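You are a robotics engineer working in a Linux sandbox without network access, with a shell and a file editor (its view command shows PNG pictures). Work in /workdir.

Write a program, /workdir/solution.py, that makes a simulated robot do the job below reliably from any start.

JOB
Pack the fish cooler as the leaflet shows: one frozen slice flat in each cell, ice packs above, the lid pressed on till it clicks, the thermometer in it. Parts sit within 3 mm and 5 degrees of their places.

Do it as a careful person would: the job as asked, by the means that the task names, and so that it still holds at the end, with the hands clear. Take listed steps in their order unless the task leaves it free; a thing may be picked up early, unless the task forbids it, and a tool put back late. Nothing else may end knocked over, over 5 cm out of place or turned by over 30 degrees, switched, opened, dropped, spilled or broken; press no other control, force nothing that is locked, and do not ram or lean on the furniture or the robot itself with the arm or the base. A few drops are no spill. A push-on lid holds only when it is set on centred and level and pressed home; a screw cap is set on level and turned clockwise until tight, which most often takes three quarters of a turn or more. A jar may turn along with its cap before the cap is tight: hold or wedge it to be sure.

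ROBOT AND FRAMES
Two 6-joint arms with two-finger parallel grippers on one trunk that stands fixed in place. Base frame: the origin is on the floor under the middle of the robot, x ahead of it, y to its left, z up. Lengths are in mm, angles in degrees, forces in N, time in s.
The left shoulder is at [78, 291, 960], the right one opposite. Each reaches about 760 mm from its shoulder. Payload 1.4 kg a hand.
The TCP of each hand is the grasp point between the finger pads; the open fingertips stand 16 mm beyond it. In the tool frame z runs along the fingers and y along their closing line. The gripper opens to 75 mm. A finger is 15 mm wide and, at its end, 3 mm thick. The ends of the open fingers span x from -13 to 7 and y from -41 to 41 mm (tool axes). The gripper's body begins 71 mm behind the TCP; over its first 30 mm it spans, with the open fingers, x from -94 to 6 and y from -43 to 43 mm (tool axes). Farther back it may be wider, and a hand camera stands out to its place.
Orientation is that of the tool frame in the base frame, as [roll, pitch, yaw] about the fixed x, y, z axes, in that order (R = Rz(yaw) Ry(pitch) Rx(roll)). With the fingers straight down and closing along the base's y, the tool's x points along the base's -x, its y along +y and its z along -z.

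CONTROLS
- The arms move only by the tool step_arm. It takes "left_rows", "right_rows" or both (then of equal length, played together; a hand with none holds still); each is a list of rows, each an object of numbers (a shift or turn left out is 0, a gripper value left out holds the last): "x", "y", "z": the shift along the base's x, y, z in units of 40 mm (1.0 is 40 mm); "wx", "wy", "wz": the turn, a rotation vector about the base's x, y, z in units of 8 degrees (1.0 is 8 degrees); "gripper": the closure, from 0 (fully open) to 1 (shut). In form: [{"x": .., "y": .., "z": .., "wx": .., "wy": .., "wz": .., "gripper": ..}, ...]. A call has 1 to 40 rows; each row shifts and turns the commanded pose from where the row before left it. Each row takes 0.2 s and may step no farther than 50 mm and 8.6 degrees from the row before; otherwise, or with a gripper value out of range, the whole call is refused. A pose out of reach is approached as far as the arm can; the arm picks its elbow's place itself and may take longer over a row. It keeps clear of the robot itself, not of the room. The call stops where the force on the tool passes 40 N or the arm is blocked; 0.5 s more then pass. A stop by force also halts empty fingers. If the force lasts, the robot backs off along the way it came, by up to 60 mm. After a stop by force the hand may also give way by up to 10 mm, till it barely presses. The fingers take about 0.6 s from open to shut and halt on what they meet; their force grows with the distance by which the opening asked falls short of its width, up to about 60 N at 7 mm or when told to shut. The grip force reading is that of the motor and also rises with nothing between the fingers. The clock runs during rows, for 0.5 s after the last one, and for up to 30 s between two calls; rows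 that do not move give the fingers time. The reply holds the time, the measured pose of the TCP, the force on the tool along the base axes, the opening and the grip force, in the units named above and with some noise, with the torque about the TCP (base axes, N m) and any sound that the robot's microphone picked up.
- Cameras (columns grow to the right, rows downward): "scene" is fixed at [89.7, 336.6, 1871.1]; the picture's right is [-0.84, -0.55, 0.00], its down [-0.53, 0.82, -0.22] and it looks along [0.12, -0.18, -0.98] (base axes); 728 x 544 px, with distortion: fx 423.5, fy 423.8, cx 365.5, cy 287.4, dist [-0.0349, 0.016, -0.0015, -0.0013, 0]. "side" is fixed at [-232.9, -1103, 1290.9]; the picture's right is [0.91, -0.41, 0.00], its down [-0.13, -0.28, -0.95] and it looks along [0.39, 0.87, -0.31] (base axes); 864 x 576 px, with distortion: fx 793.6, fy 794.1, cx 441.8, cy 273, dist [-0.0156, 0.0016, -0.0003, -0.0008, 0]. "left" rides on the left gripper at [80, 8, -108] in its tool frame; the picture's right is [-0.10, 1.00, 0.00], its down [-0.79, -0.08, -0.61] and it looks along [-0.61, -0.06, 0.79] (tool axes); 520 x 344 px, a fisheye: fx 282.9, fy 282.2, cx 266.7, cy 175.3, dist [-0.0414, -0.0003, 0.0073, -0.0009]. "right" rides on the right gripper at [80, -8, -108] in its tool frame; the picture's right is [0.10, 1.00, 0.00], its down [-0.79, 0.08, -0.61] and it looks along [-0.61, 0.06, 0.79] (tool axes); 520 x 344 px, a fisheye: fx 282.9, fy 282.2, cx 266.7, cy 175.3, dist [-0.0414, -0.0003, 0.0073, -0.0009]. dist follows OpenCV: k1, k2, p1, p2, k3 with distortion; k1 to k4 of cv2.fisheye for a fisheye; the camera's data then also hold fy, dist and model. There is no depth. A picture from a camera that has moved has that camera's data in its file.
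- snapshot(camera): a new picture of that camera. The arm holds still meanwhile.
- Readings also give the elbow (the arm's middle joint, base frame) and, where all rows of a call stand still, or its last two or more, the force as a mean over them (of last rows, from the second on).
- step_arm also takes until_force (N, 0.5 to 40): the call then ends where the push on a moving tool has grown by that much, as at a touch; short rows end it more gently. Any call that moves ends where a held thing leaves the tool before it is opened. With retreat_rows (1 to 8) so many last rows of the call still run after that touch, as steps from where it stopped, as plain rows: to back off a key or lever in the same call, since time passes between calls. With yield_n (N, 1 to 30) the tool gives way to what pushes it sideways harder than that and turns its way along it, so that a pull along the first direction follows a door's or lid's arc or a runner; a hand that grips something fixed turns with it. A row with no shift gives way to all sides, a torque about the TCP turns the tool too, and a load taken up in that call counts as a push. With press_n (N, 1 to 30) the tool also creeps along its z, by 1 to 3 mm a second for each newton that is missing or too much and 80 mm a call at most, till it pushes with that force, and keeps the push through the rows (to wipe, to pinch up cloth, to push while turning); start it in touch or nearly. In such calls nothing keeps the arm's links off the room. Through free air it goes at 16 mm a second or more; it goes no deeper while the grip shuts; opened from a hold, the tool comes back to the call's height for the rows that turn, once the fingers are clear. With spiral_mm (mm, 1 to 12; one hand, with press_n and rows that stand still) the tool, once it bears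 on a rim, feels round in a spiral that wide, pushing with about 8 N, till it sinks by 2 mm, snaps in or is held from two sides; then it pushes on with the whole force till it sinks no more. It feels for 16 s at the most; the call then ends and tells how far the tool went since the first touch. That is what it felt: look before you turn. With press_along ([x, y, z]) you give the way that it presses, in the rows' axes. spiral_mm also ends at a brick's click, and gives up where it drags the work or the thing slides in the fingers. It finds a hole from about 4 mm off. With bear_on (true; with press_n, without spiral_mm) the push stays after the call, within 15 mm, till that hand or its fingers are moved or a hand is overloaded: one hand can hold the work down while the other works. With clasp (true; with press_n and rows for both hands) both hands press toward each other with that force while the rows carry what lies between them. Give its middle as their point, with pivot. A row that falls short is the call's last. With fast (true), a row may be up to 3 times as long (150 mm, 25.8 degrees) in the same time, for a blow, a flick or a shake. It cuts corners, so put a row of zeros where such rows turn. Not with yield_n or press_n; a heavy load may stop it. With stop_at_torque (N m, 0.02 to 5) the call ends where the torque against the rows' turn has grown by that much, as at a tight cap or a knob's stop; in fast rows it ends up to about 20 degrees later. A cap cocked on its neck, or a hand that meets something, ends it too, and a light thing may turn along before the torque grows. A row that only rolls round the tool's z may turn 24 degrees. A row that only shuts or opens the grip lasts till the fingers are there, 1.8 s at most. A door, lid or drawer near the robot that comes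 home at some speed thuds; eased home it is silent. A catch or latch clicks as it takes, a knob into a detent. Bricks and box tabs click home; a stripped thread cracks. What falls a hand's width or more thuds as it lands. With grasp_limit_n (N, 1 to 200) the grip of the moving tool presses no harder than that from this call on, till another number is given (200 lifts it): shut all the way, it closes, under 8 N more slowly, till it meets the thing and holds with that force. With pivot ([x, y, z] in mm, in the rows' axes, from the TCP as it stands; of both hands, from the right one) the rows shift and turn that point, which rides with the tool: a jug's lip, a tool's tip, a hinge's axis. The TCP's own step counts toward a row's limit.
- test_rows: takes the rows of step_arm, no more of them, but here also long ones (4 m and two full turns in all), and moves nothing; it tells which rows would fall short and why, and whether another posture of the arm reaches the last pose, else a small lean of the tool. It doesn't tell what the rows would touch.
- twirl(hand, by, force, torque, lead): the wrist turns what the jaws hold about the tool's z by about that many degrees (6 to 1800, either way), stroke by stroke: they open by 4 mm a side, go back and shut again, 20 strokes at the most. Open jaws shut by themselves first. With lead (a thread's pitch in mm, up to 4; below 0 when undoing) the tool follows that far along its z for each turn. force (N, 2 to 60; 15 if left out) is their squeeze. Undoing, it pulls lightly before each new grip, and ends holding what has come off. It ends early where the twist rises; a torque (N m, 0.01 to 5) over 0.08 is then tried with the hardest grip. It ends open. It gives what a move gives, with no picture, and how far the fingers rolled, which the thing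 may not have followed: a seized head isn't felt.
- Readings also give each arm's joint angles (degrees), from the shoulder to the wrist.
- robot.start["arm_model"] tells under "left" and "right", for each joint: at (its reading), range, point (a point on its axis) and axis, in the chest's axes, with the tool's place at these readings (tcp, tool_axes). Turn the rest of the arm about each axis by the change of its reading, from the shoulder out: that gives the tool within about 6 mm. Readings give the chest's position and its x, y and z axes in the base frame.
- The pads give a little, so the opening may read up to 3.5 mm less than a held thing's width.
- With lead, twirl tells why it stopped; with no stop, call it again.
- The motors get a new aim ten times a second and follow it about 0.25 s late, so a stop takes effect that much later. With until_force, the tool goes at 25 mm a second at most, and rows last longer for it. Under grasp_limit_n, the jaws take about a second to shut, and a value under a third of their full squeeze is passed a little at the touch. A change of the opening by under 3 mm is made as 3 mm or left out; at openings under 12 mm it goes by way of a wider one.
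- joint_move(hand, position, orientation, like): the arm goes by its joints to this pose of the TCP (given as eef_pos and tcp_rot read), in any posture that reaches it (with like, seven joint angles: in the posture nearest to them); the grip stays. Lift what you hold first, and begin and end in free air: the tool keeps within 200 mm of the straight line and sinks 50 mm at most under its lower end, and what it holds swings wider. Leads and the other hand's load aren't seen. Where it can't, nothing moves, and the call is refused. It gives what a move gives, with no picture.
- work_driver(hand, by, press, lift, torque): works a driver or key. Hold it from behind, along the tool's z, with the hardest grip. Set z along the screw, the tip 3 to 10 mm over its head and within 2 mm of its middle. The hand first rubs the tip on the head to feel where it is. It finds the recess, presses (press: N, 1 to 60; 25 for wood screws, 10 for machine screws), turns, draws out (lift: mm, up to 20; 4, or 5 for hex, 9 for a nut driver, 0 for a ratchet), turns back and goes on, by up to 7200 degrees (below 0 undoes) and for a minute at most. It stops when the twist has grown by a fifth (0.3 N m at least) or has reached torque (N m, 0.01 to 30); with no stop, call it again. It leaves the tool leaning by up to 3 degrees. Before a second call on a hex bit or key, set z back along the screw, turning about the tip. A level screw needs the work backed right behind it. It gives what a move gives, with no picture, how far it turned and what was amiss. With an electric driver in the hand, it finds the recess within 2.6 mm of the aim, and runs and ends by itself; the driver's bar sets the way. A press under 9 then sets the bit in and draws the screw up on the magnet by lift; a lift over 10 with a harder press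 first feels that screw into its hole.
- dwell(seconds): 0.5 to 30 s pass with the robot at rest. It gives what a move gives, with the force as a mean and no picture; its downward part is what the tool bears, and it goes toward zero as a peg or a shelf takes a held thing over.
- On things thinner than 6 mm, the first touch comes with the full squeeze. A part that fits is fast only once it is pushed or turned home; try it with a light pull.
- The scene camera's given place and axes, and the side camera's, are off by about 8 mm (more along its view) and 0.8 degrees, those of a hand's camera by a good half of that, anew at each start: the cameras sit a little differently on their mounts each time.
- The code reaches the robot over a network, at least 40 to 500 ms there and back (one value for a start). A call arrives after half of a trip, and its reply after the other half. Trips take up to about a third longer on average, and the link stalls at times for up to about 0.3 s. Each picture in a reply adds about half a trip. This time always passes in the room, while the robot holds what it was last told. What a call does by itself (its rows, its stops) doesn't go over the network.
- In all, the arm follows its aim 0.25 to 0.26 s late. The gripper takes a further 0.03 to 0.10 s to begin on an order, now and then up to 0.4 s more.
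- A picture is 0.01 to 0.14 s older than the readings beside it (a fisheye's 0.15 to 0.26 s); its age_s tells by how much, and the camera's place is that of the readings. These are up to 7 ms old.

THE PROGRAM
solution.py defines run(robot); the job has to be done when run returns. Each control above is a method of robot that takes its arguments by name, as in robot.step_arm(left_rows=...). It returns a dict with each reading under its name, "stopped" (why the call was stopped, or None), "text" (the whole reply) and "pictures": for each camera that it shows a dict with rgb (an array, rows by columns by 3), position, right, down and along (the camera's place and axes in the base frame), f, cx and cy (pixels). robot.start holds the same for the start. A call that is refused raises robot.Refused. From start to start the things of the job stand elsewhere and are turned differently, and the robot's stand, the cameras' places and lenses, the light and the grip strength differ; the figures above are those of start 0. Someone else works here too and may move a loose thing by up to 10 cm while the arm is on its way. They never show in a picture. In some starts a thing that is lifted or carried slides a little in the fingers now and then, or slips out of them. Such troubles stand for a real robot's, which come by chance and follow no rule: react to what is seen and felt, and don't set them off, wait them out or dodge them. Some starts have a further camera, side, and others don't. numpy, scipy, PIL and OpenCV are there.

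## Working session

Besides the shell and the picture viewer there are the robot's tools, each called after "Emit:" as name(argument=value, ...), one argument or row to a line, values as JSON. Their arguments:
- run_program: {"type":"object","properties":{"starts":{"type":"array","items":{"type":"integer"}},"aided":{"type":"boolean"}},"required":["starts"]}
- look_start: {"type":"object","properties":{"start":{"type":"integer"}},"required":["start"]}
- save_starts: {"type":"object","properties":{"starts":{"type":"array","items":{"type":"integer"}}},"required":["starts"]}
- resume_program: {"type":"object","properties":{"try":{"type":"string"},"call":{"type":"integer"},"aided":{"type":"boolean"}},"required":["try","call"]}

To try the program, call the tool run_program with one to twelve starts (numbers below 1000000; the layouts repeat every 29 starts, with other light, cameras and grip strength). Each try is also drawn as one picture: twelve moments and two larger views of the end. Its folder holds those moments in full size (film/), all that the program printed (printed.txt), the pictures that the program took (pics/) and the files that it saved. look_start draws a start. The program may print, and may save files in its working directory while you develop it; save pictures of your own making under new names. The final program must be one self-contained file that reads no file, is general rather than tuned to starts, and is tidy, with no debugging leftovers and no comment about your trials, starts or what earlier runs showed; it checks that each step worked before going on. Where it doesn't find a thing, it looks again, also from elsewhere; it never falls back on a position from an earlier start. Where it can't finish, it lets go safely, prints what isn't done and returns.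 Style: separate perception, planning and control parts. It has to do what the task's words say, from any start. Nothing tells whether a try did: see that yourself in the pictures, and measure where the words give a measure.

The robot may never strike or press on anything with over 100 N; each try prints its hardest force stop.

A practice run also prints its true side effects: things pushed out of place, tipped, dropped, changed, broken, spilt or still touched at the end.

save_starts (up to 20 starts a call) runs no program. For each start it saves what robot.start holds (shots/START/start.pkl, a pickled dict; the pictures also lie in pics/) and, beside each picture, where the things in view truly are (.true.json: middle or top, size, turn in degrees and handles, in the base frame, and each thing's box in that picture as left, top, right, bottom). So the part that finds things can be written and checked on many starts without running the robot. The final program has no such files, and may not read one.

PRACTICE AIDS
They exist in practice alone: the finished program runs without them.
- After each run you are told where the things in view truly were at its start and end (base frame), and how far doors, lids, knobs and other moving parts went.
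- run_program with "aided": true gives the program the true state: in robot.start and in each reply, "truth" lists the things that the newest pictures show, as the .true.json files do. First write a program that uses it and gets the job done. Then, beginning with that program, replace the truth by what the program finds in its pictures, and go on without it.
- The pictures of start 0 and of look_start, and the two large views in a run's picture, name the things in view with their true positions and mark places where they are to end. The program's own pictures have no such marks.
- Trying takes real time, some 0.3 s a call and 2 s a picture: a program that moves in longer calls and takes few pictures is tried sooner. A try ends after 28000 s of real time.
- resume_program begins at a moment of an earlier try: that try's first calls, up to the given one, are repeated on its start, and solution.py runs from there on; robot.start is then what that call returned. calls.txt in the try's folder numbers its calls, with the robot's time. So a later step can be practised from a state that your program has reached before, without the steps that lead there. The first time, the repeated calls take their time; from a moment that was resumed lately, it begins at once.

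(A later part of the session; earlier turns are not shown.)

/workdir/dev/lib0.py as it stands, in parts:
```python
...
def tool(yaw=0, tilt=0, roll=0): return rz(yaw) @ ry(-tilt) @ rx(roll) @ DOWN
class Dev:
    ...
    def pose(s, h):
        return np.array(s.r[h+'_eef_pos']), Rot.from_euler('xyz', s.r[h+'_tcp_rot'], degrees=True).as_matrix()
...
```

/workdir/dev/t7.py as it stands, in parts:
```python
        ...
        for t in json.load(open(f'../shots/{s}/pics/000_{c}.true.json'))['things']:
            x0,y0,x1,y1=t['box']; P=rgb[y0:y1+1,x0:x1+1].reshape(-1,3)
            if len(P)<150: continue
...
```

```bash
cd /workdir; cat dev/t3.py dev/t4.py dev/t2.py dev/mont.py
```

```text
from vis0 import *
from scipy.optimize import least_squares
np.set_printoptions(precision=1,suppress=True,linewidth=200)
D=pickle.load(open('cal.pkl','rb'))
J=[0,1,3,4,5,6]
def fk(m,q):
    T=frame(p=(0,0,960)); pts=[];axs=[]
    for j,a in zip(J,q):
        ax=np.array(m['axis'][j]); ax/=np.linalg.norm(ax); p=np.array(m['point'][j])
        pts.append(app(T,p)); axs.append(T[:3,:3]@ax)
        R=Rot.from_rotvec(ax*(a-m['at'][j]),degrees=True).as_matrix()
        T=T@frame(R,p-R@p)
    return T@frame(Rot.from_matrix(np.array(m['tool_axes']).T).as_matrix(),m['tcp']),np.array(pts),np.array(axs)
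for s,d in D.items():
  for h in ('left','right'):
    m=d['model'][h]
    rows=[r for r in d['rows'] if r['h']==h and r['sc']>88 and not (r['i']==13)]
    if len(rows)<4: continue
    e=np.array([untwist(inv(fk(m,r['q'][J])[0])@r['G']) for r in rows])
    def tau(q):
        G,P,A=fk(m,q)
        pts=[(P[1]+P[2])/2,(P[2]+P[3])/2,P[3],P[4],P[5]*.7+G[:3,3]*.3]; ms=[1.3,1.0,.4,.4,.7]
        t=np.zeros(6)
        for j in range(6):
            for k in range(5):
                if k+1>=j: t[j]+=A[j]@np.cross((pts[k]-P[j])/1000,[0,0,-9.8*ms[k]])
        return t
    for mode in (0,1):
        def res(x,raw=False):
            out=[]
            for r in rows:
                q=r['q'][J]; dq=x[:6].copy()
                if mode: dq[1:5]+=x[16:20]*tau(q)[1:5]
                G=r['G']@inv(fk(m,q)[0])@fk(m,q+dq)[0]
                B=r['B']@flat(*x[12:16])
                C=G@r['GC']@twist(x[6:12]); Cm=B@inv(r['Tco'])
                # error expressed at the tcp
                Ga=C@inv(r['GC']); Gb=Cm@inv(r['GC'])
                out.append(np.r_[Gb[:3,3]-Ga[:3,3],Rot.from_matrix(Gb[:3,:3]@Ga[:3,:3].T).as_rotvec(degrees=True)])
            out=np.array(out)
            if raw: return out
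            return np.r_[(out/[.7,.7,.7,.25,.25,.25]).ravel(),x/np.r_[[3]*6,[4]*3,[.5]*3,[.5,.5,.5,.3],[.3,.3,.5,.5]]]
        x=least_squares(res,np.zeros(20),loss='soft_l1').x
        o=res(x,True)
        print(s,h,len(rows),mode,'dq',x[:6],'cam',x[6:12],'B',x[12:16],'k',np.round(x[16:]*10,1),'rms',np.round(np.sqrt((o**2).mean(0)),2).tolist())
    print('   fk err',abs(e).max(0))
    if s==0 and h=='left': print(o)
from vis0 import *
from mont import mont
from scipy.optimize import least_squares
np.set_printoptions(precision=1,suppress=True,linewidth=200)
def tcp(r,h): return frame(Rot.from_euler('xyz',r[h+'_tcp_rot'],degrees=True).as_matrix(),r[h+'_eef_pos'])
NOM={'left':None,'right':None}
sets=[]
for s in (0,15,23,25):
    log=pickle.load(open(f'../runs/006_start{s}/log.pkl','rb'))
    for h,idx in (('left',(8,9,16,17,18,19,20)),('right',(22,23,28,29,30,31,32))):
        vs=[(View(log[i]['pic']),log[i]['read'][h+'_grip_width']) for i in idx]
        GC=inv(tcp(log[idx[0]]['read'],h))@vs[0][0].T
        sets.append(dict(h=h,vs=vs,GC=GC,s=s))
for s in range(1,30):
    if s in (15,23,25): continue
    st=pickle.load(open(f'../shots/{s}/start.pkl','rb'))
    for h in ('left','right'):
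        v=View(st['pictures'][h]); sets.append(dict(h=h,vs=[(v,75.)],GC=inv(tcp(st,h))@v.T,s=s))
ZO=np.array([13,5,-5,-15,-25,-35,-45.]); ZI=np.array([15,5,-5,-15,-25,-35.])
def model(p,w):
    t=p[:7]; xf=p[7]+p[8]*(16-ZO)/60; xr=p[9:15]; u=p[15]*(16-ZI)/50
    C=[np.c_[xf,t,ZO],np.c_[xr,u,ZI]]; P=[];T=[];N=[]
    for sy in (1,-1):
        for c,nn in zip(C,((0,1,0),(0,-1,0))):
            for a,b in zip(c[:-1],c[1:]):
                for f in (.125,.375,.625,.875):
                    P.append((a+f*(b-a)+(0,w/2,0))*(1,sy,1)); T.append((b-a)*(1,sy,1)/np.linalg.norm(b-a)); N.append(np.array(nn)*(1,sy,1))
        for dy in (.6,1.0,1.4):
            P.append((p[16],sy*(w/2+dy),16));T.append((0,1,0));N.append((1,0,1))
    P,T,N=map(np.array,(P,T,N))
    keep=np.ones(len(P),bool)
    if w<35:
        for k in (0,47): keep[k+24:k+44]=False
    return P[keep],T[keep],N[keep].astype(float)
if __name__=='__main__':
    v=sets[0]['vs'][3][0]; GC=sets[0]['GC']
    p=np.r_[3,4.5,7,10.5,15,19,23, 6,0, -9,-16,-23,-30,-37,-44, 0, 6.]
    for S in sets:
        S['x']=np.zeros(6); S['F']=[np.log(v.rgb.mean(2)+15)*100 for v,w in S['vs']]
    sig=np.r_[4,4,4,.45,.45,.45]
    for rnd,R in enumerate((20,14,10,6,4,3,2.5,2)):
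        for S in sets:
            S['obs']=[]
            for (v,w),F in zip(S['vs'],S['F']):
                P,T,N=model(p,w); S['obs'].append(search(v,F,inv(S['GC']@twist(S['x'])),P,T,N,R,30))
        def rs(S,p,x):
            o=[]
            for (v,w),(q,n,ok) in zip(S['vs'],S['obs']):
                P=model(p,w)[0]; o.append(((v.project(app(inv(S['GC']@twist(x)),P))-q)*n).sum(1)[ok])
            return np.concatenate(o)
        for it in range(3):
            H=np.zeros((17,17)); g=np.zeros(17); keep=[]
            for S in sets:
                r=rs(S,p,S['x']); w=1/(1+(r/max(.5,R/4))**2)/.5**2/3
                Jx=np.array([(rs(S,p,S['x']+np.eye(6)[j]*1e-3)-r)/1e-3 for j in range(6)]).T
                Jp=np.array([(rs(S,p+np.eye(17)[j]*1e-3,S['x'])-r)/1e-3 for j in range(17)]).T
                A=Jx.T@(w[:,None]*Jx)+np.diag(sig**-2.); Bm=Jx.T@(w[:,None]*Jp); a=Jx.T@(w*r)+S['x']/sig**2
                H+=Jp.T@(w[:,None]*Jp)-Bm.T@np.linalg.solve(A,Bm); g+=Jp.T@(w*r)-Bm.T@np.linalg.solve(A,a); keep.append((A,Bm,a))
            dp=-np.linalg.solve(H+np.eye(17)*.05,g); p=p+dp
            for S,(A,Bm,a) in zip(sets,keep): S['x']=S['x']-np.linalg.solve(A,a+Bm@dp)
        print(R,p,np.median(abs(np.concatenate([rs(S,p,S['x']) for S in sets]))))
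    X=np.array([(S['GC']@twist(S['x']))[:3,3]*(1,1 if S['h']=='left' else -1,1) for S in sets])
    print('true cam mean',X.mean(0),X.std(0)); print('rot std',np.array([S['x'][3:] for S in sets[:8]]).round(2).tolist())
    for S in sets[:8]: print(S['s'],S['h'],S['x'],(S['GC']@twist(S['x']))[:3,3])
    ims=[]
    for k,j in ((0,2),(0,3),(3,5),(10,0),(21,0),(30,0)):
        S=sets[k]; v,w=S['vs'][j]; im=cv2.resize(v.p['rgb'][120:,80:460,::-1].copy(),None,fx=1.6,fy=1.6)
        for u in v.project(app(inv(S['GC']@twist(S['x'])),model(p,w)[0])): cv2.circle(im,tuple(np.round((u-(80,120)+.5)*1.6-.5).astype(int)),1,(0,255,0),-1)
        ims.append(im)
    mont(ims,3,1,'../v/a.png'); print(np.round(p,2).tolist())
from vis0 import *
from mont import mont
import sys
np.set_printoptions(precision=1,suppress=True,linewidth=200)
out={}
for s in (0,15,23,25):
    log=pickle.load(open(f'../runs/006_start{s}/log.pkl','rb'))
    st=pickle.load(open(f'../runs/006_start{s}/start.pkl','rb'))
    b=[t for t in st['truth'] if 'base' in t['name']][0]
    B=flat(b['centre'][0],b['centre'][1],740,b['yaw']); ims=[]; rows=[]
    E={'left':np.eye(4),'right':np.eye(4)}
    for i,e in enumerate(log):
        if e['tag']!='cal': continue
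        h=e['cam']; v=View(e['pic']); F=v.rgb[...,2]-v.rgb[...,0]
        G=frame(Rot.from_euler('xyz',e['read'][h+'_tcp_rot'],degrees=True).as_matrix(),e['read'][h+'_eef_pos'])
        GC=inv(G)@v.T
        P,T,N=rect(120,81,62)
        best=None
        for E0 in (E[h],np.eye(4)):
          for Rs in ((20,14,8,4,2.5,2),(35,25,14,8,4,2.5,2)):
            Tco,r,q,n,ok=fit(v,F,inv(G@E0@GC)@B,P,T,N,Rs=Rs)
            sc=(abs(r)<.5).sum()
            if best is None or sc>best[0]: best=(sc,Tco,r)
        sc,Tco,r=best
        Gt=B@inv(Tco)@inv(GC); D=inv(G)@Gt
        if sc>80: E[h]=D
        q=np.array(e['read'][h+'_joint angles'])
        if s in(0,23): print(s,h[0],i,sc,np.median(abs(r)).round(2),'tool',untwist(D),'base',Gt[:3,3]-G[:3,3],Rot.from_matrix(Gt[:3,:3]@G[:3,:3].T).as_rotvec(degrees=True),'q',q[[0,1,3,4,5,6]])
        rows.append(dict(i=i,h=h,sc=sc,G=G,GC=GC,Tco=Tco,q=q,B=B))
    out[s]=dict(rows=rows,model=st['arm_model'])
pickle.dump(out,open('cal.pkl','wb'))
import sys, pickle, cv2, numpy as np
def mont(ims, cols, scale, out, labels=None):
    T=[]
    for i,im in enumerate(ims):
        im=cv2.resize(im,None,fx=scale,fy=scale,interpolation=cv2.INTER_CUBIC if scale>1 else cv2.INTER_AREA)
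        if labels: cv2.putText(im,str(labels[i]),(5,20),0,0.6,(0,255,0),2)
        T.append(im)
    h=max(t.shape[0] for t in T); w=max(t.shape[1] for t in T)
    T=[cv2.copyMakeBorder(t,0,h-t.shape[0],0,w-t.shape[1],0) for t in T]
    while len(T)%cols: T.append(np.zeros_like(T[0]))
    cv2.imwrite(out,np.vstack([np.hstack(T[i:i+cols]) for i in range(0,len(T),cols)]))
if __name__=='__main__':
    log=pickle.load(open(sys.argv[1],'rb'))
    idx=eval('['+sys.argv[2]+']')
    mont([log[i]['pic']['rgb'][...,::-1].copy() for i in idx],int(sys.argv[3]),float(sys.argv[4]),sys.argv[5],[f"{i} {log[i]['tag']}" for i in idx])
```

```bash
cd /workdir/dev; sed -i "s/            x0,y0,x1,y1=t\['box'\]; P=/            if 'box' not in t: continue\n            x0,y0,x1,y1=t['box']; P=/" t7.py; python3 t7.py; cat ../shots/0/pics/000_scene.true.json | head -c 5000
```

```text
blue 118 G pct [ 49.19  80.05 121.84]
yellow 254 G pct [ 52.01  95.7  137.98]
pink 666 G pct [ 75.24 130.3  172.73]
cyan 328 G pct [102.7  171.07 237.73]
white 108 G pct [153.91 207.12 254.65]
table 78 G pct [ 56.21 162.02 249.47]
tray 89 G pct [ 55.08  74.78 138.87]
{"time_s": 0.0, "things": [{"name": "blue cooler base", "centre": [415.0, 180.0, 771.0], "size": [252.0, 174.0, 62.0], "yaw": -90.0, "tilt": 0, "foot_top_z": [740.0, 802.0], "box": [244, 226, 350, 318]}, {"name": "long divider", "centre": [314.0, 478.0, 756.0], "size": [226.0, 3.0, 24.0], "yaw": -89.0, "tilt": 0, "foot_top_z": [744.0, 768.0], "box": [239, 340, 292, 418]}, {"name": "cross divider", "centre": [273.0, 523.0, 765.0], "size": [148.0, 3.0, 42.0], "yaw": -89.0, "tilt": 0, "foot_top_z": [744.0, 786.0], "box": [248, 376, 286, 429]}, {"name": "cross divider", "centre": [233.0, 523.0, 765.0], "size": [148.0, 3.0, 42.0], "yaw": -89.0, "tilt": 0, "foot_top_z":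 [744.0, 786.0], "box": [262, 385, 299, 438]}, {"name": "frozen fish slice", "centre": [249.0, -39.0, 753.0], "size": [50.0, 62.0, 18.0], "yaw": -78.0, "tilt": 0, "foot_top_z": [744.0, 762.0], "box": [383, 221, 405, 241]}, {"name": "frozen fish slice", "centre": [256.0, -130.0, 753.0], "size": [50.0, 62.0, 18.0], "yaw": -92.0, "tilt": 0, "foot_top_z": [744.0, 762.0], "box": [398, 194, 420, 214]}, {"name": "frozen fish slice", "centre": [256.0, -243.0, 753.0], "size": [50.0, 62.0, 18.0], "yaw": 120.0, "tilt": 0, "foot_top_z": [744.0, 762.0], "box": [419, 163, 441, 181]}, {"name": "frozen fish slice", "centre": [331.0, -32.0, 753.0], "size": [50.0, 62.0, 18.0], "yaw": -95.0, "tilt": 0, "foot_top_z": [744.0, 762.0], "box": [358, 208, 378, 228]}, {"name": "frozen fish slice", "centre": [338.0, -124.0, 753.0], "size": [50.0, 62.0, 18.0], "yaw": -81.0, "tilt": 0, "foot_top_z": [744.0, 762.0], "box": [372, 181, 394, 200]}, {"name": "frozen fish slice", "centre": [346.0, -215.0, 753.0], "size": [50.0, 62.0, 18.0], "yaw": 90.0, "tilt": 0, "foot_top_z": [744.0, 762.0], "box": [387, 154, 408, 173]}, {"name": "ice pack", "centre": [461.0, -22.0, 754.0], "size": [56.0, 147.0, 20.0], "yaw": -86.0, "tilt": 0, "foot_top_z": [744.0, 764.0], "box": [317, 180, 354, 216]}, {"name": "ice pack", "centre": [468.0, -114.0, 754.0], "size": [56.0, 147.0, 20.0], "yaw": -86.0, "tilt": 0, "foot_top_z": [744.0, 764.0], "box": [316, 151, 370, 190]}, {"name": "ice pack", "centre": [475.0, -206.0, 754.0], "size": [56.0, 147.0, 20.0], "yaw": -86.0, "tilt": 0, "foot_top_z": [744.0, 764.0], "box": [332, 126, 384, 164]}, {"name": "round thermometer", "centre": [255.0, 388.0, 761.0], "size": [36.0, 36.0, 28.0], "yaw": -89.0, "tilt": 0, "foot_top_z": [747.0, 775.0], "box": [297, 353, 311, 368]}, {"name": "white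 cooler lid", "centre": [442.0, 480.0, 762.0], "size": [252.0, 174.0, 36.0], "yaw": -89.0, "tilt": 0, "foot_top_z": [744.0, 780.0], "box": [171, 294, 281, 412]}, {"name": "right fish tray", "centre": [382.0, -121.0, 745.0], "size": [290.0, 340.0, 11.0], "yaw": -86.0, "tilt": 0, "foot_top_z": [740.0, 751.0], "box": [310, 121, 444, 253]}]}
```

View /workdir/start0/pics/000_scene.png

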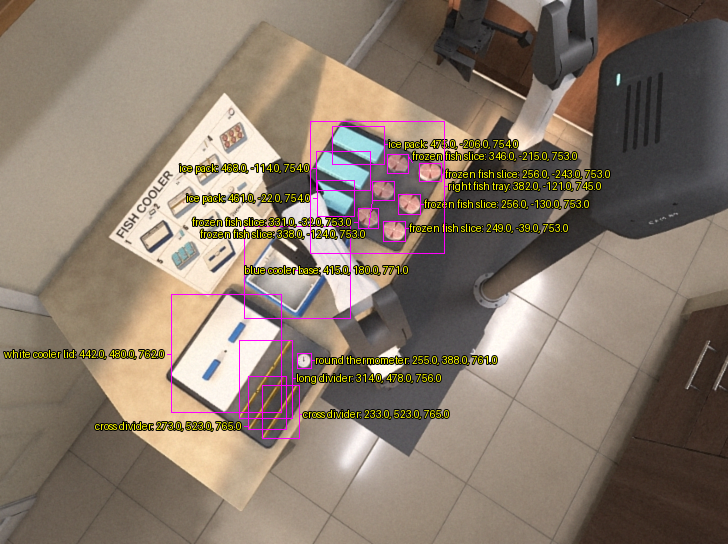

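View /workdir/v/a.png

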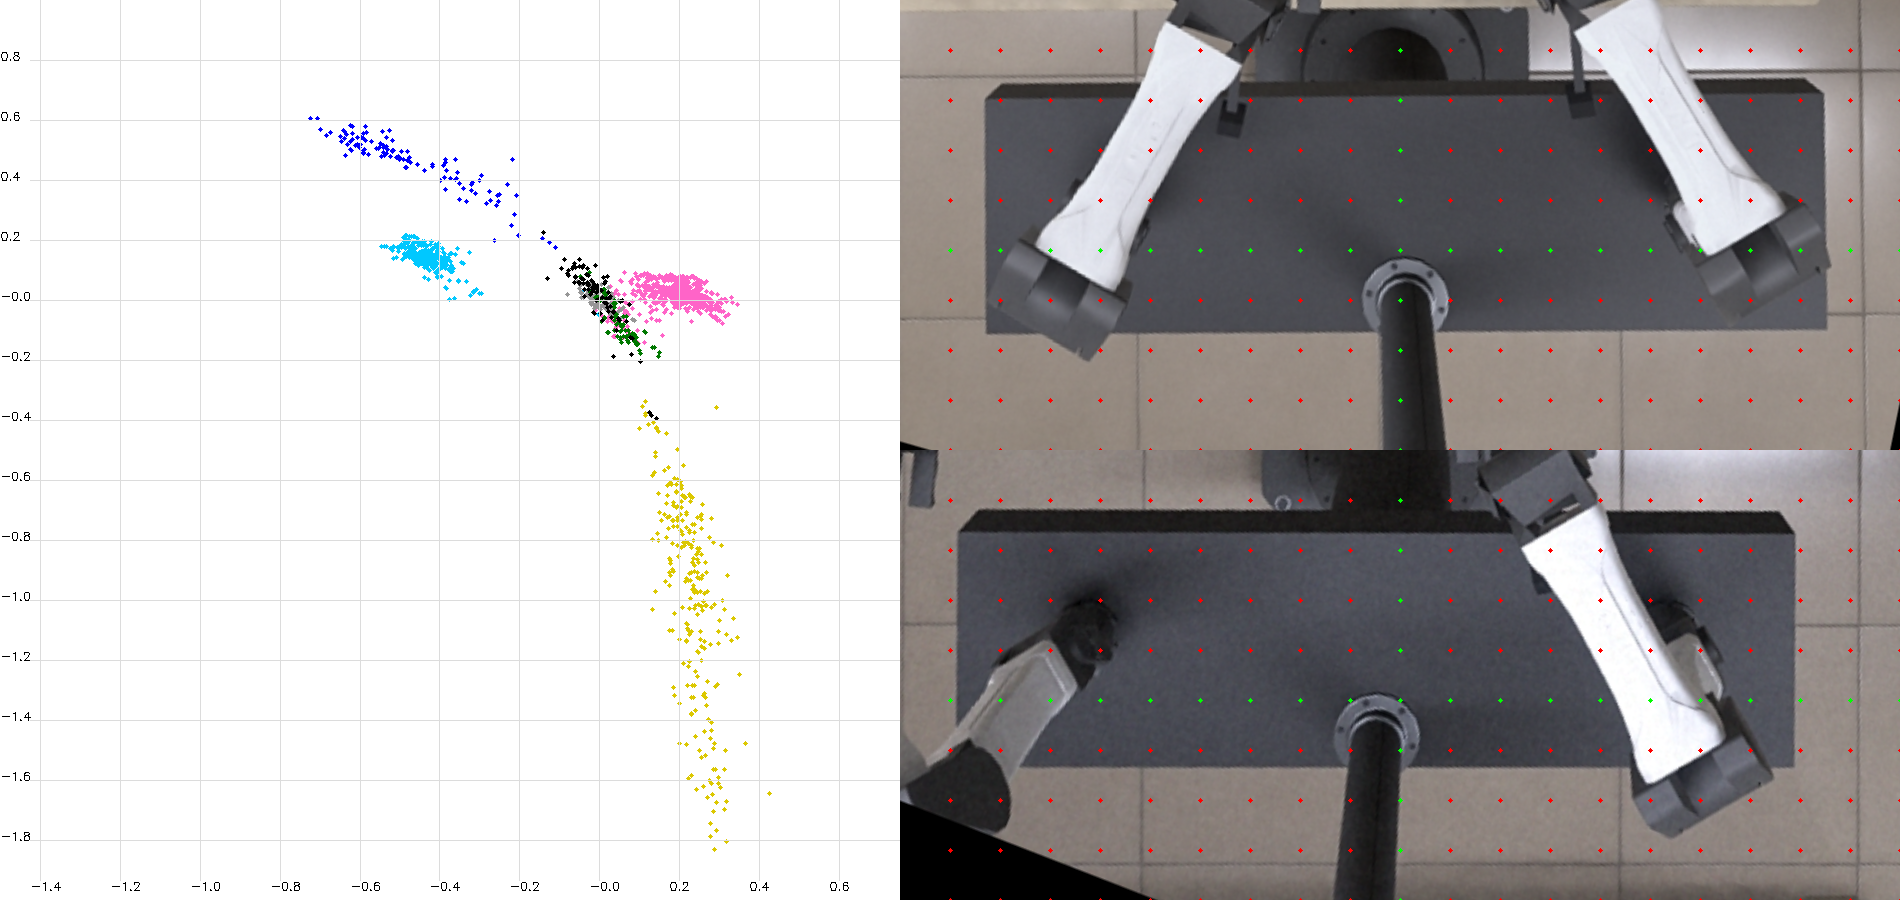

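```bash
cd /workdir; python3 dev/mont.py runs/005_start0/log.pkl 5,7,9,10,11,12,13,14,16 3 1.25 v/a.png; python3 dev/mont.py runs/005_start0/log.pkl 0,1,2,3 2 1.8 v/b.png
```

```text
(no output)
```

View /workdir/v/a.png

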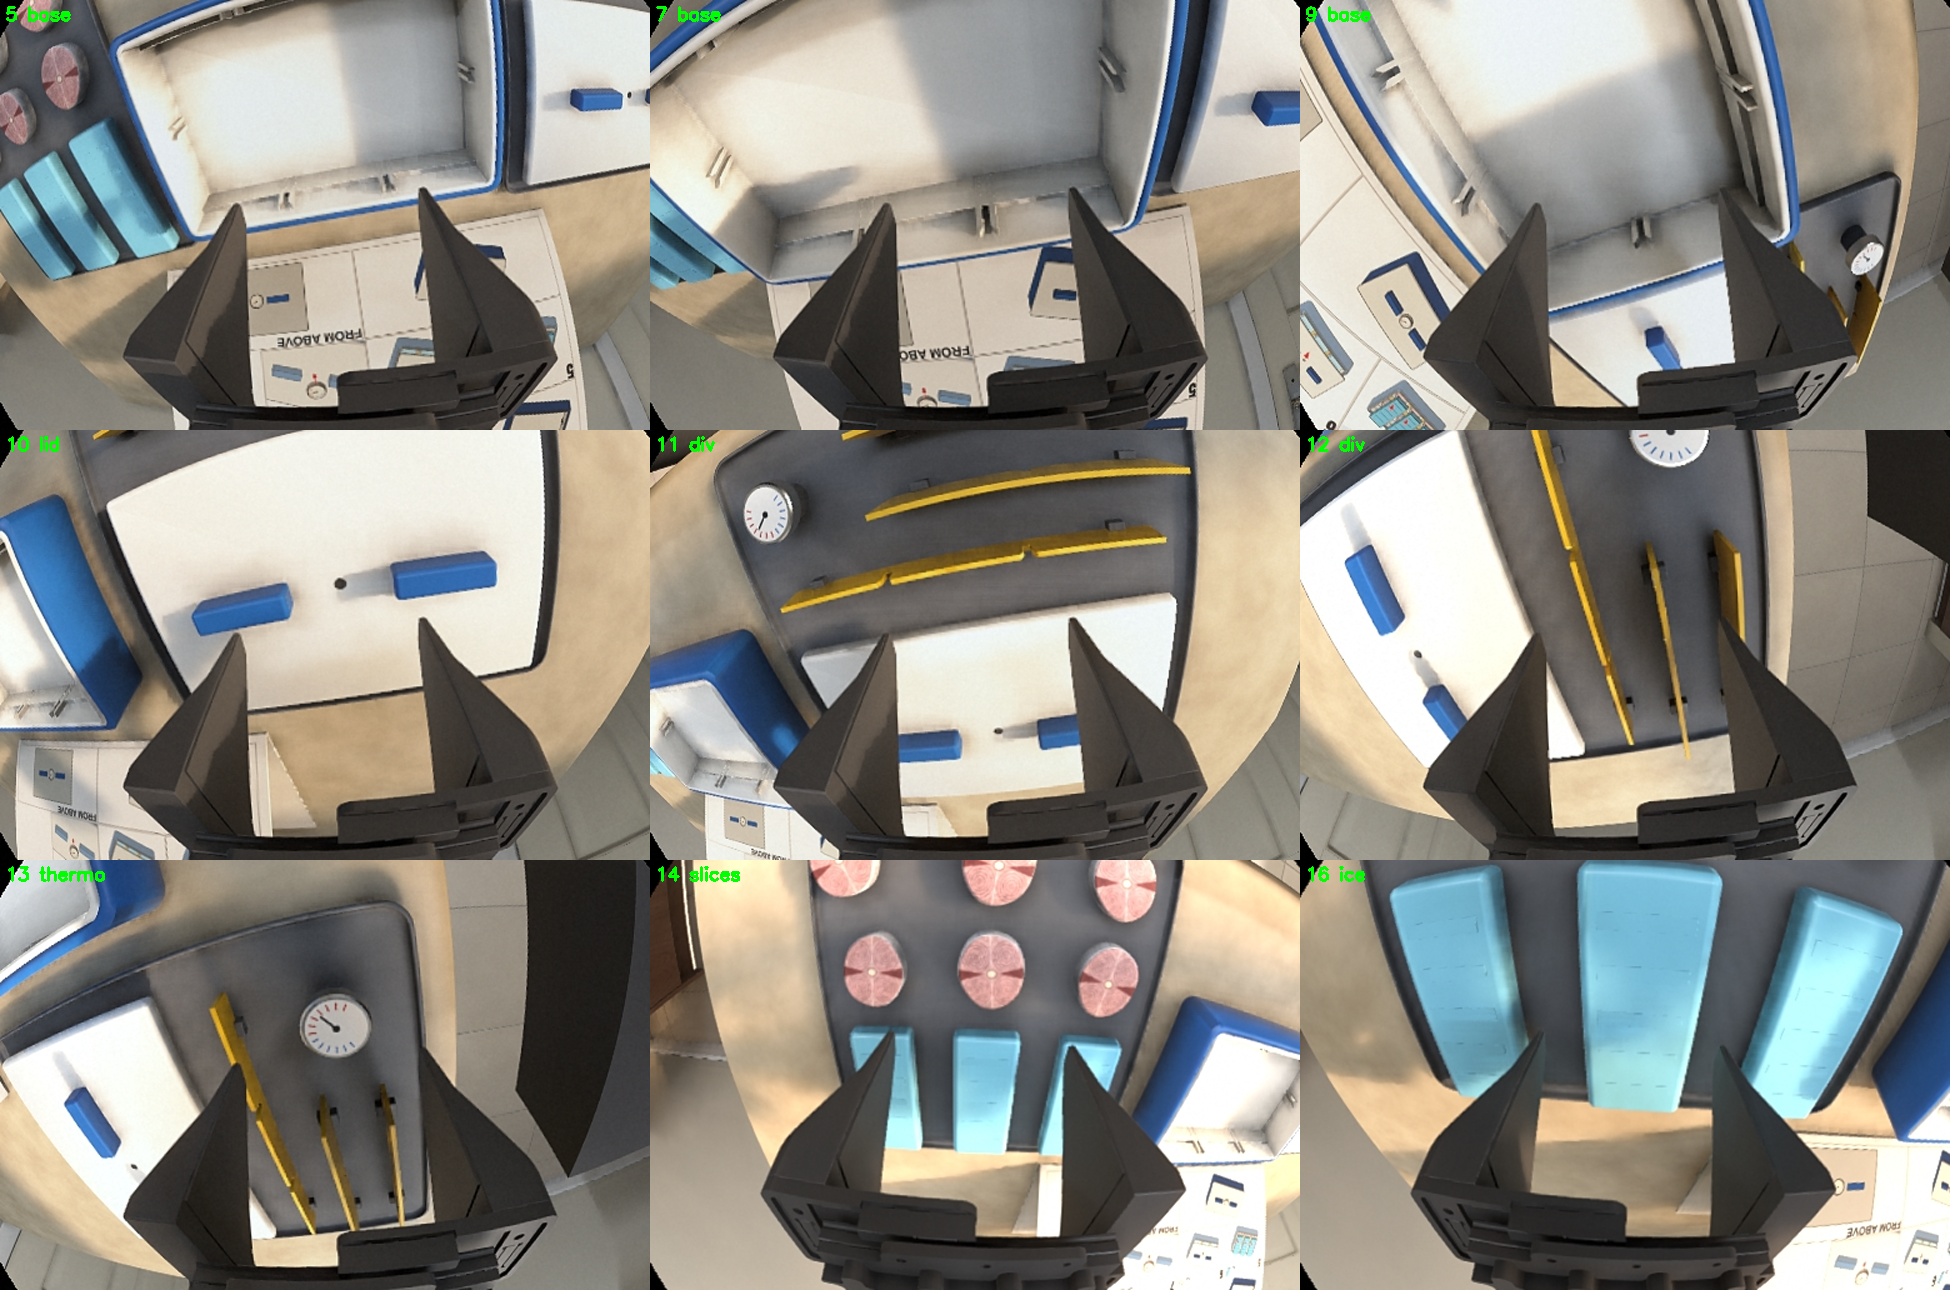

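View /workdir/v/b.png

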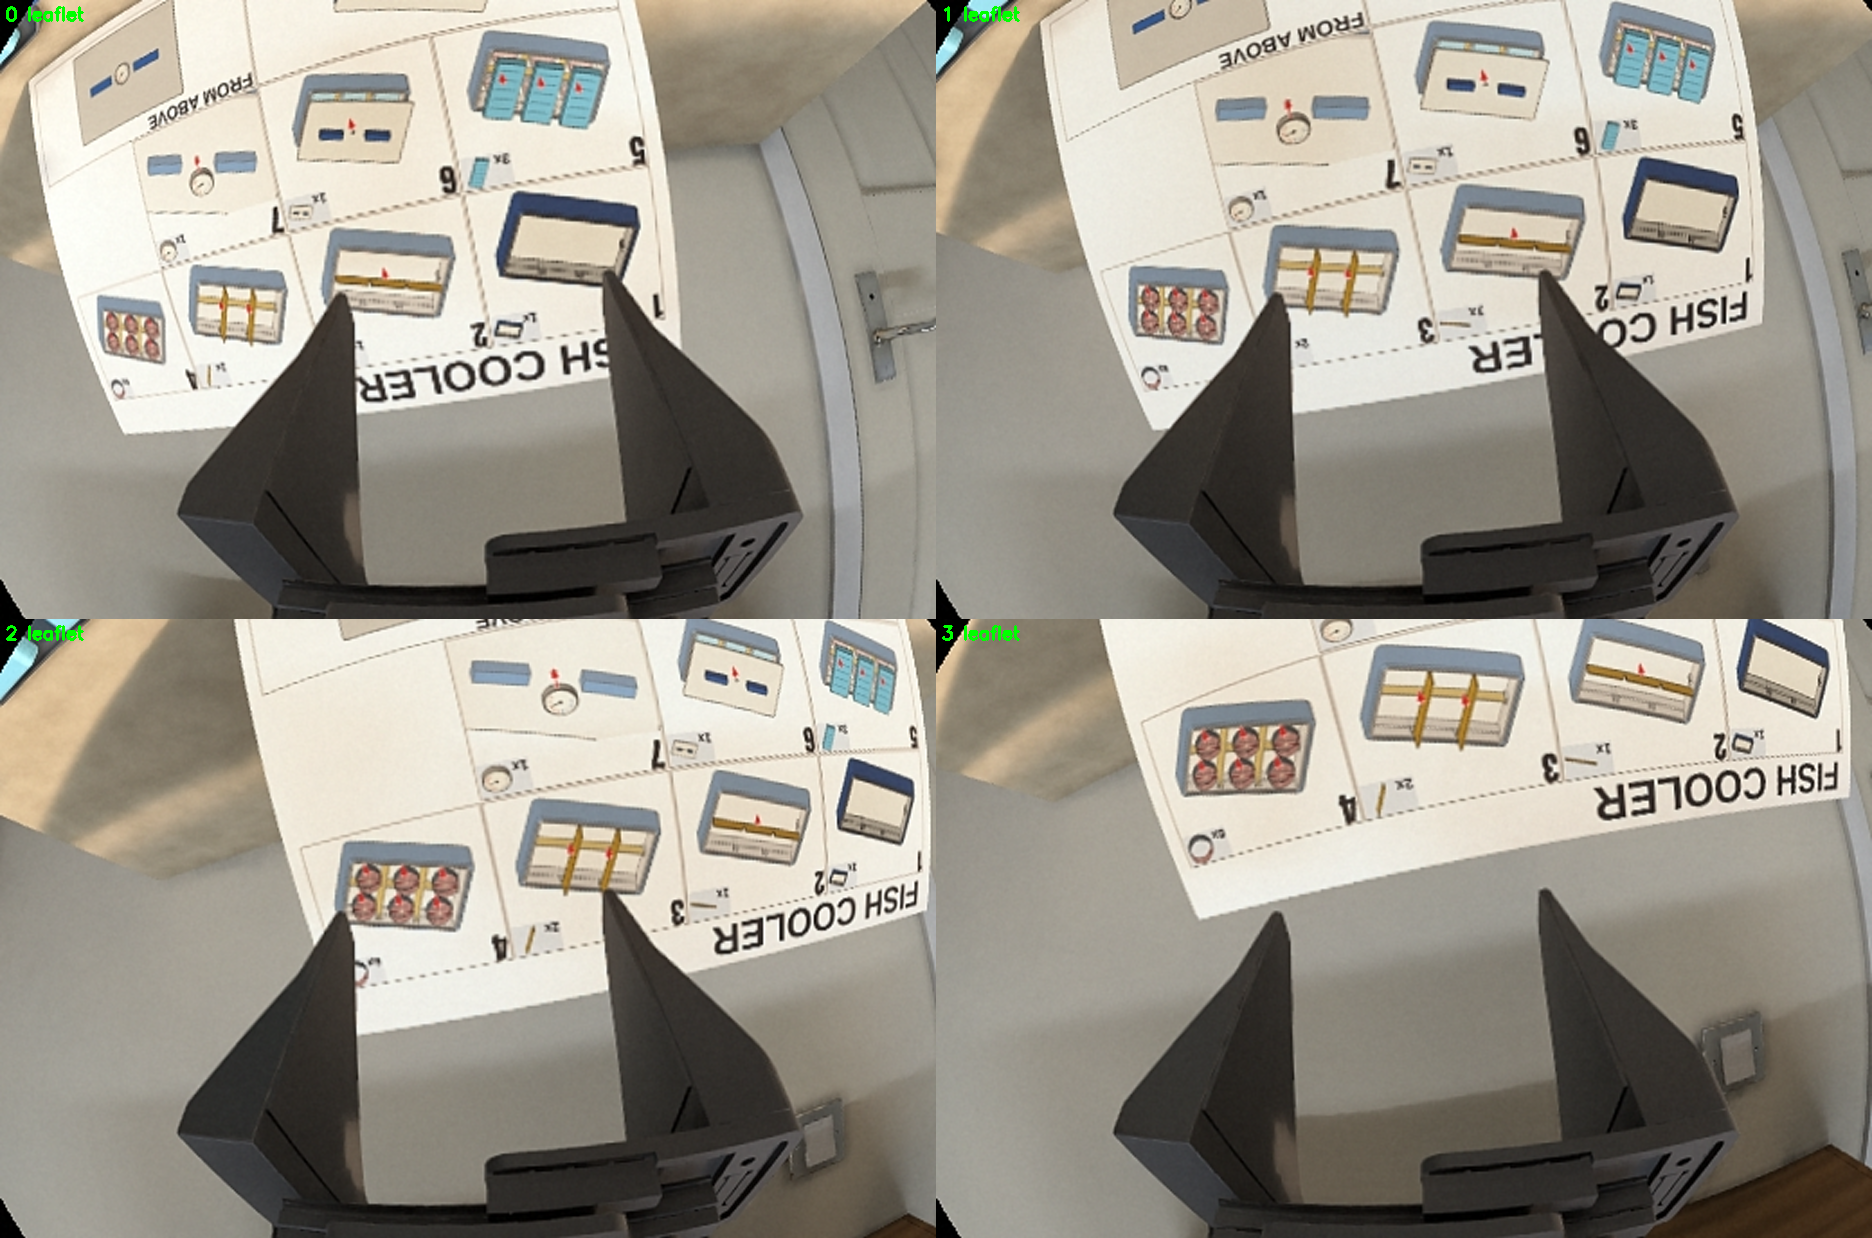

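```bash
cd /workdir; cat > solution.py <<'EOF'
import sys; sys.path.insert(0,'/workdir/dev')
from lib0 import *
def run(robot):
    d=Dev(robot); h='left'
    p0,R0=d.pose(h); f=open('probe.txt','w')
    for y in (100,390,480):
      for z in (765,830,900):
        for yaw,tilt in ((0,-20),(0,-10),(0,0),(0,10),(0,20),(0,35),(45,0),(-45,0),(-80,0),(80,0)):
            R=tool(yaw,tilt); w=Rot.from_matrix(R@R0.T).as_rotvec(degrees=True)/8
            a=(np.array([380,y,1000])-p0)/40
            rows=[dict(x=a[0],y=a[1],z=a[2],wx=w[0],wy=w[1],wz=w[2]),dict(z=(z-1000)/40)]+[dict(x=-8/40)]*30
            rows=[{k:float(v) for k,v in r.items()} for r in rows]
            try: t=robot.test_rows(left_rows=rows)['text']
            except robot.Refused as e: t='REF '+str(e)
            print(y,z,yaw,tilt,'|',t.replace('\n',' / '),file=f)
    f.close()
EOF
python3 - <<'EOF'
import json,numpy as np
for s in range(29):
    T=json.load(open(f'/workdir/shots/{s}/pics/000_scene.true.json'))['things']
    g=lambda k:[(int(t['centre'][0]),int(t['centre'][1]),int(t['yaw'])) for t in T if k in t['name']]
    print(s,'B',g('base'),'L',g('lid'),'RT',g('right fish tray'),'LT',[ (t['name'],t['centre'],t['yaw']) for t in T if 'tray' in t['name'] and 'right' not in t['name']])
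EOF
```

```text
0 B [(415, 180, -90)] L [(442, 480, -89)] RT [(382, -121, -86)] LT []
1 B [(406, 290, 172)] L [(460, 580, -90)] RT [(378, -10, -94)] LT []
2 B [(488, 119, -79)] L [(498, 427, -91)] RT [(418, -188, -89)] LT []
3 B [(525, 175, -96)] L [(541, 475, -91)] RT [(483, -144, -87)] LT []
4 B [(441, 169, -82)] L [(439, 493, -90)] RT [(375, -136, -89)] LT []
5 B [(595, 130, -92)] L [(603, 435, -88)] RT [(530, -184, -90)] LT []
6 B [(580, 126, -91)] L [(585, 417, -90)] RT [] LT [('left fish tray', [517.0, 417.0, 752.0], -90.0)]
7 B [(466, 123, -80)] L [(505, 429, -90)] RT [(429, -191, -93)] LT []
8 B [(476, 219, -81)] L [(494, 539, -88)] RT [(420, -82, -91)] LT []
9 B [(435, 272, -88)] L [(442, 579, -92)] RT [(386, -49, -91)] LT []
10 B [(415, 180, -90)] L [(453, 477, -91)] RT [(378, -110, -89)] LT []
11 B [(470, 226, -92)] L [(498, 527, -91)] RT [] LT [('left fish tray', [430.0, 528.0, 752.0], -91.0)]
12 B [(456, 222, -87)] L [(489, 535, -91)] RT [] LT [('left fish tray', [421.0, 536.0, 752.0], -91.0)]
13 B [(476, 66, -94)] L [(489, 408, -91)] RT [] LT [('left fish tray', [421.0, 409.0, 752.0], -91.0)]
14 B [(458, 107, -91)] L [(510, 430, -90)] RT [(430, -185, -89)] LT []
15 B [(407, 136, -87)] L [(455, 433, -92)] RT [] LT [('left fish tray', [387.0, 435.0, 752.0], -92.0)]
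16 B [(455, 325, -173)] L [(491, 595, -92)] RT [(424, -13, -88)] LT []
17 B [(533, 287, -89)] L [(560, 580, -90)] RT [] LT [('left fish tray', [492.0, 580.0, 752.0], -90.0)]
18 B [(565, 230, -90)] L [(599, 537, -87)] RT [] LT [('left fish tray', [531.0, 533.0, 752.0], -87.0)]
19 B [(419, 277, -88)] L [(451, 571, -89)] RT [(391, -40, -90)] LT []
20 B [(442, 167, -90)] L [(440, 508, -90)] RT [] LT [('left fish tray', [372.0, 508.0, 752.0], -90.0)]
21 B [(569, 308, -94)] L [(599, 611, -88)] RT [] LT []
22 B [(518, 204, -88)] L [(547, 534, -87)] RT [] LT [('left fish tray', [479.0, 530.0, 752.0], -87.0)]
23 B [(408, 129, -94)] L [(448, 433, -88)] RT [] LT [('left fish tray', [380.0, 431.0, 752.0], -88.0)]
24 B [(523, 185, -5)] L [(545, 470, -90)] RT [] LT [('left fish tray', [477.0, 470.0, 752.0], -90.0)]
25 B [(435, 126, -87)] L [(460, 430, -90)] RT [(384, -182, -90)] LT []
26 B [(576, 71, -88)] L [(599, 384, -86)] RT [] LT [('left fish tray', [531.0, 380.0, 752.0], -86.0)]
27 B [(504, 230, -102)] L [(547, 546, -87)] RT [] LT [('left fish tray', [479.0, 542.0, 752.0], -87.0)]
28 B [(372, 135, -86)] L [(401, 463, -90)] RT [] LT [('left fish tray', [333.0, 463.0, 752.0], -90.0)]
```

Emit:
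run_program(
  starts=[0],
)

```text
start 0: the program ran to its end; ended at 48 s after 90 calls; force stops 0; side effects: none; picture: runs/008_start0/film.png
truly, at the start (base frame, mm): blue cooler base middle [415.0, 180.0, 771.0], turned -90.0 degrees; long divider middle [314.0, 478.0, 756.0], turned -89.0 degrees; cross divider middle [273.0, 523.0, 765.0], turned -89.0 degrees; cross divider middle [233.0, 523.0, 765.0], turned -89.0 degrees; frozen fish slice middle [249.0, -39.0, 753.0], turned -78.0 degrees; frozen fish slice middle [256.0, -130.0, 753.0], turned -92.0 degrees; frozen fish slice middle [256.0, -243.0, 753.0], turned 120.0 degrees; frozen fish slice middle [331.0, -32.0, 753.0], turned -95.0 degrees; frozen fish slice middle [338.0, -124.0, 753.0], turned -81.0 degrees; frozen fish slice middle [346.0, -215.0, 753.0], turned 90.0 degrees; ice pack middle [461.0, -22.0, 754.0], turned -86.0 degrees; ice pack middle [468.0, -114.0, 754.0], turned -86.0 degrees; ice pack middle [475.0, -206.0, 754.0], turned -86.0 degrees; round thermometer middle [255.0, 388.0, 761.0], turned -89.0 degrees; white cooler lid middle [442.0, 480.0, 762.0], turned -89.0 degrees; right fish tray middle [382.0, -121.0, 745.0], turned -86.0 degrees
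truly, at the end (base frame, mm): blue cooler base middle [415.0, 180.0, 771.0], turned -90.0 degrees; long divider middle [314.0, 478.0, 756.0], turned -89.0 degrees; cross divider middle [273.0, 523.0, 765.0], turned -89.0 degrees; cross divider middle [233.0, 523.0, 765.0], turned -89.0 degrees; frozen fish slice middle [249.0, -39.0, 753.0], turned -78.0 degrees; frozen fish slice middle [256.0, -130.0, 753.0], turned -92.0 degrees; frozen fish slice middle [256.0, -243.0, 753.0], turned 120.0 degrees; frozen fish slice middle [331.0, -32.0, 753.0], turned -95.0 degrees; frozen fish slice middle [338.0, -124.0, 753.0], turned -81.0 degrees; frozen fish slice middle [346.0, -215.0, 753.0], turned 90.0 degrees; ice pack middle [461.0, -22.0, 754.0], turned -86.0 degrees; ice pack middle [468.0, -114.0, 754.0], turned -86.0 degrees; ice pack middle [475.0, -206.0, 754.0], turned -86.0 degrees; round thermometer middle [255.0, 388.0, 761.0], turned -89.0 degrees; white cooler lid middle [442.0, 480.0, 762.0], turned -89.0 degrees; right fish tray middle [382.0, -121.0, 745.0], turned -86.0 degrees
```

```bash
cd /workdir; head -3 runs/008_start0/probe.txt | cut -c1-700; echo; cut -c1-150 runs/008_start0/probe.txt | sed 's/time_s.*//' | awk 'NR<=30' | cut -c1-130
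```

```text
100 765 0 -20 | left hand would fall short: row 1, 2, 30, 31, 32 (row 1: joint 4 at its end (1 is at the shoulder); short by 86.0 mm and 16.0 degrees; no clear posture reaches the last pose from here; it does with the tool turned by [0.0, 30.0, 0.0] degrees about the base axes)
100 765 0 -10 | left hand would fall short: row 1, 2, 30, 31, 32 (row 1: joint 4 at its end (1 is at the shoulder); short by 67.0 mm and 6.0 degrees; no clear posture reaches the last pose from here)
100 765 0 0 | left hand would fall short: row 1, 29, 30, 31, 32 (row 1: joint 4 at its end (1 is at the shoulder); short by 17.0 mm and 0.0 degrees; no clear posture reaches the last pose from here)

100 765 0 -20 | left hand would fall short: row 1, 2, 30, 31, 32 (row 1: joint 4 at its end (1 is at the shoulder); short by 86.0 
100 765 0 -10 | left hand would fall short: row 1, 2, 30, 31, 32 (row 1: joint 4 at its end (1 is at the shoulder); short by 67.0 
100 765 0 0 | left hand would fall short: row 1, 29, 30, 31, 32 (row 1: joint 4 at its end (1 is at the shoulder); short by 17.0 m
100 765 0 10 | left hand would fall short: row 16, 17, 18, 19, 20, 21, 22, 23, 24, 25, 26, 27, 28, 29, 30, 31, 32 (row 16: the arm
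100 765 0 20 | left hand would fall short: row 13, 14, 15, 16, 17, 18, 19, 20, 21, 22, 23, 24, 25, 26, 27, 28, 29, 30, 31, 32 (row
100 765 0 35 | left hand would fall short: row 11, 12, 13, 14, 15, 16, 17, 18, 19, 20, 21, 22, 23, 24, 25, 26, 27, 28, 29, 30, 31,
100 765 45 0 | left hand would fall short: row 24, 25, 26, 27, 28, 29, 30, 31, 32 (row 24: the arm would meet the robot's body; sh
100 765 -45 0 | left hand would fall short: row 1, 24, 25, 26, 27, 28, 29, 30, 31, 32 (row 1: joint 4 at its end (1 is at the shou
100 765 -80 0 | left hand would fall short: row 1, 22, 23, 24, 25, 26, 27, 28, 29, 30, 31, 32 (row 1: joint 4 at its end (1 is at 
100 765 80 0 | left hand would fall short: row 19, 20, 21, 22, 23, 24, 25, 26, 27, 28, 29, 30, 31, 32 (row 19: joint 6 at its end 
100 830 0 -20 | left hand would fall short: row 1, 2, 28, 29, 30, 31, 32 (row 1: joint 4 at its end (1 is at the shoulder); short 
100 830 0 -10 | left hand would fall short: row 1, 2, 29, 30, 31, 32 (row 1: joint 4 at its end (1 is at the shoulder); short by 6
100 830 0 0 | left hand would fall short: row 1, 29, 30, 31, 32 (row 1: joint 4 at its end (1 is at the shoulder); short by 17.0 m
100 830 0 10 | left hand would fall short: row 28, 29, 30, 31, 32 (row 28: the arm would meet the robot's body; short by 4.0 mm an
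100 830 0 20 | left hand would fall short: row 28, 29, 30, 31, 32 (row 28: the arm would meet the robot's body; short by 10.0 mm a
100 830 0 35 | left hand would fall short: row 26, 27, 28, 29, 30, 31, 32 (row 26: the arm would meet the robot's body; short by 4
100 830 45 0 | left hand would fall short: row 25, 26, 27, 28, 29, 30, 31, 32 (row 25: the arm would meet the robot's body; short 
100 830 -45 0 | left hand would fall short: row 1, 25, 26, 27, 28, 29, 30, 31, 32 (row 1: joint 4 at its end (1 is at the shoulder
100 830 -80 0 | left hand would fall short: row 1, 23, 24, 25, 26, 27, 28, 29, 30, 31, 32 (row 1: joint 4 at its end (1 is at the 
100 830 80 0 | left hand would fall short: row 19, 20, 21, 22, 23, 24, 25, 26, 27, 28, 29, 30, 31, 32 (row 19: joint 6 at its end 
100 900 0 -20 | left hand would fall short: row 1, 2, 3, 4 (row 1: joint 4 at its end (1 is at the shoulder); short by 86.0 mm and
100 900 0 -10 | left hand would fall short: row 1, 2 (row 1: joint 4 at its end (1 is at the shoulder); short by 67.0 mm and 6.0 d
100 900 0 0 | left hand would fall short: row 1 (row 1: joint 4 at its end (1 is at the shoulder); short by 17.0 mm and 0.0 degree
100 900 0 10 | every row is in reach
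100 900 0 20 | every row is in reach
100 900 0 35 | every row is in reach
100 900 45 0 | every row is in reach
100 900 -45 0 | left hand would fall short: row 1 (row 1: joint 4 at its end (1 is at the shoulder); short by 20.0 mm and 8.0 degr
100 900 -80 0 | left hand would fall short: row 1 (row 1: joint 4 at its end (1 is at the shoulder); short by 7.0 mm and 4.0 degre
100 900 80 0 | left hand would fall short: row 19, 20, 21, 22, 23, 24, 25, 26, 27, 28, 29, 30, 31, 32 (row 19: joint 6 at its end 
```

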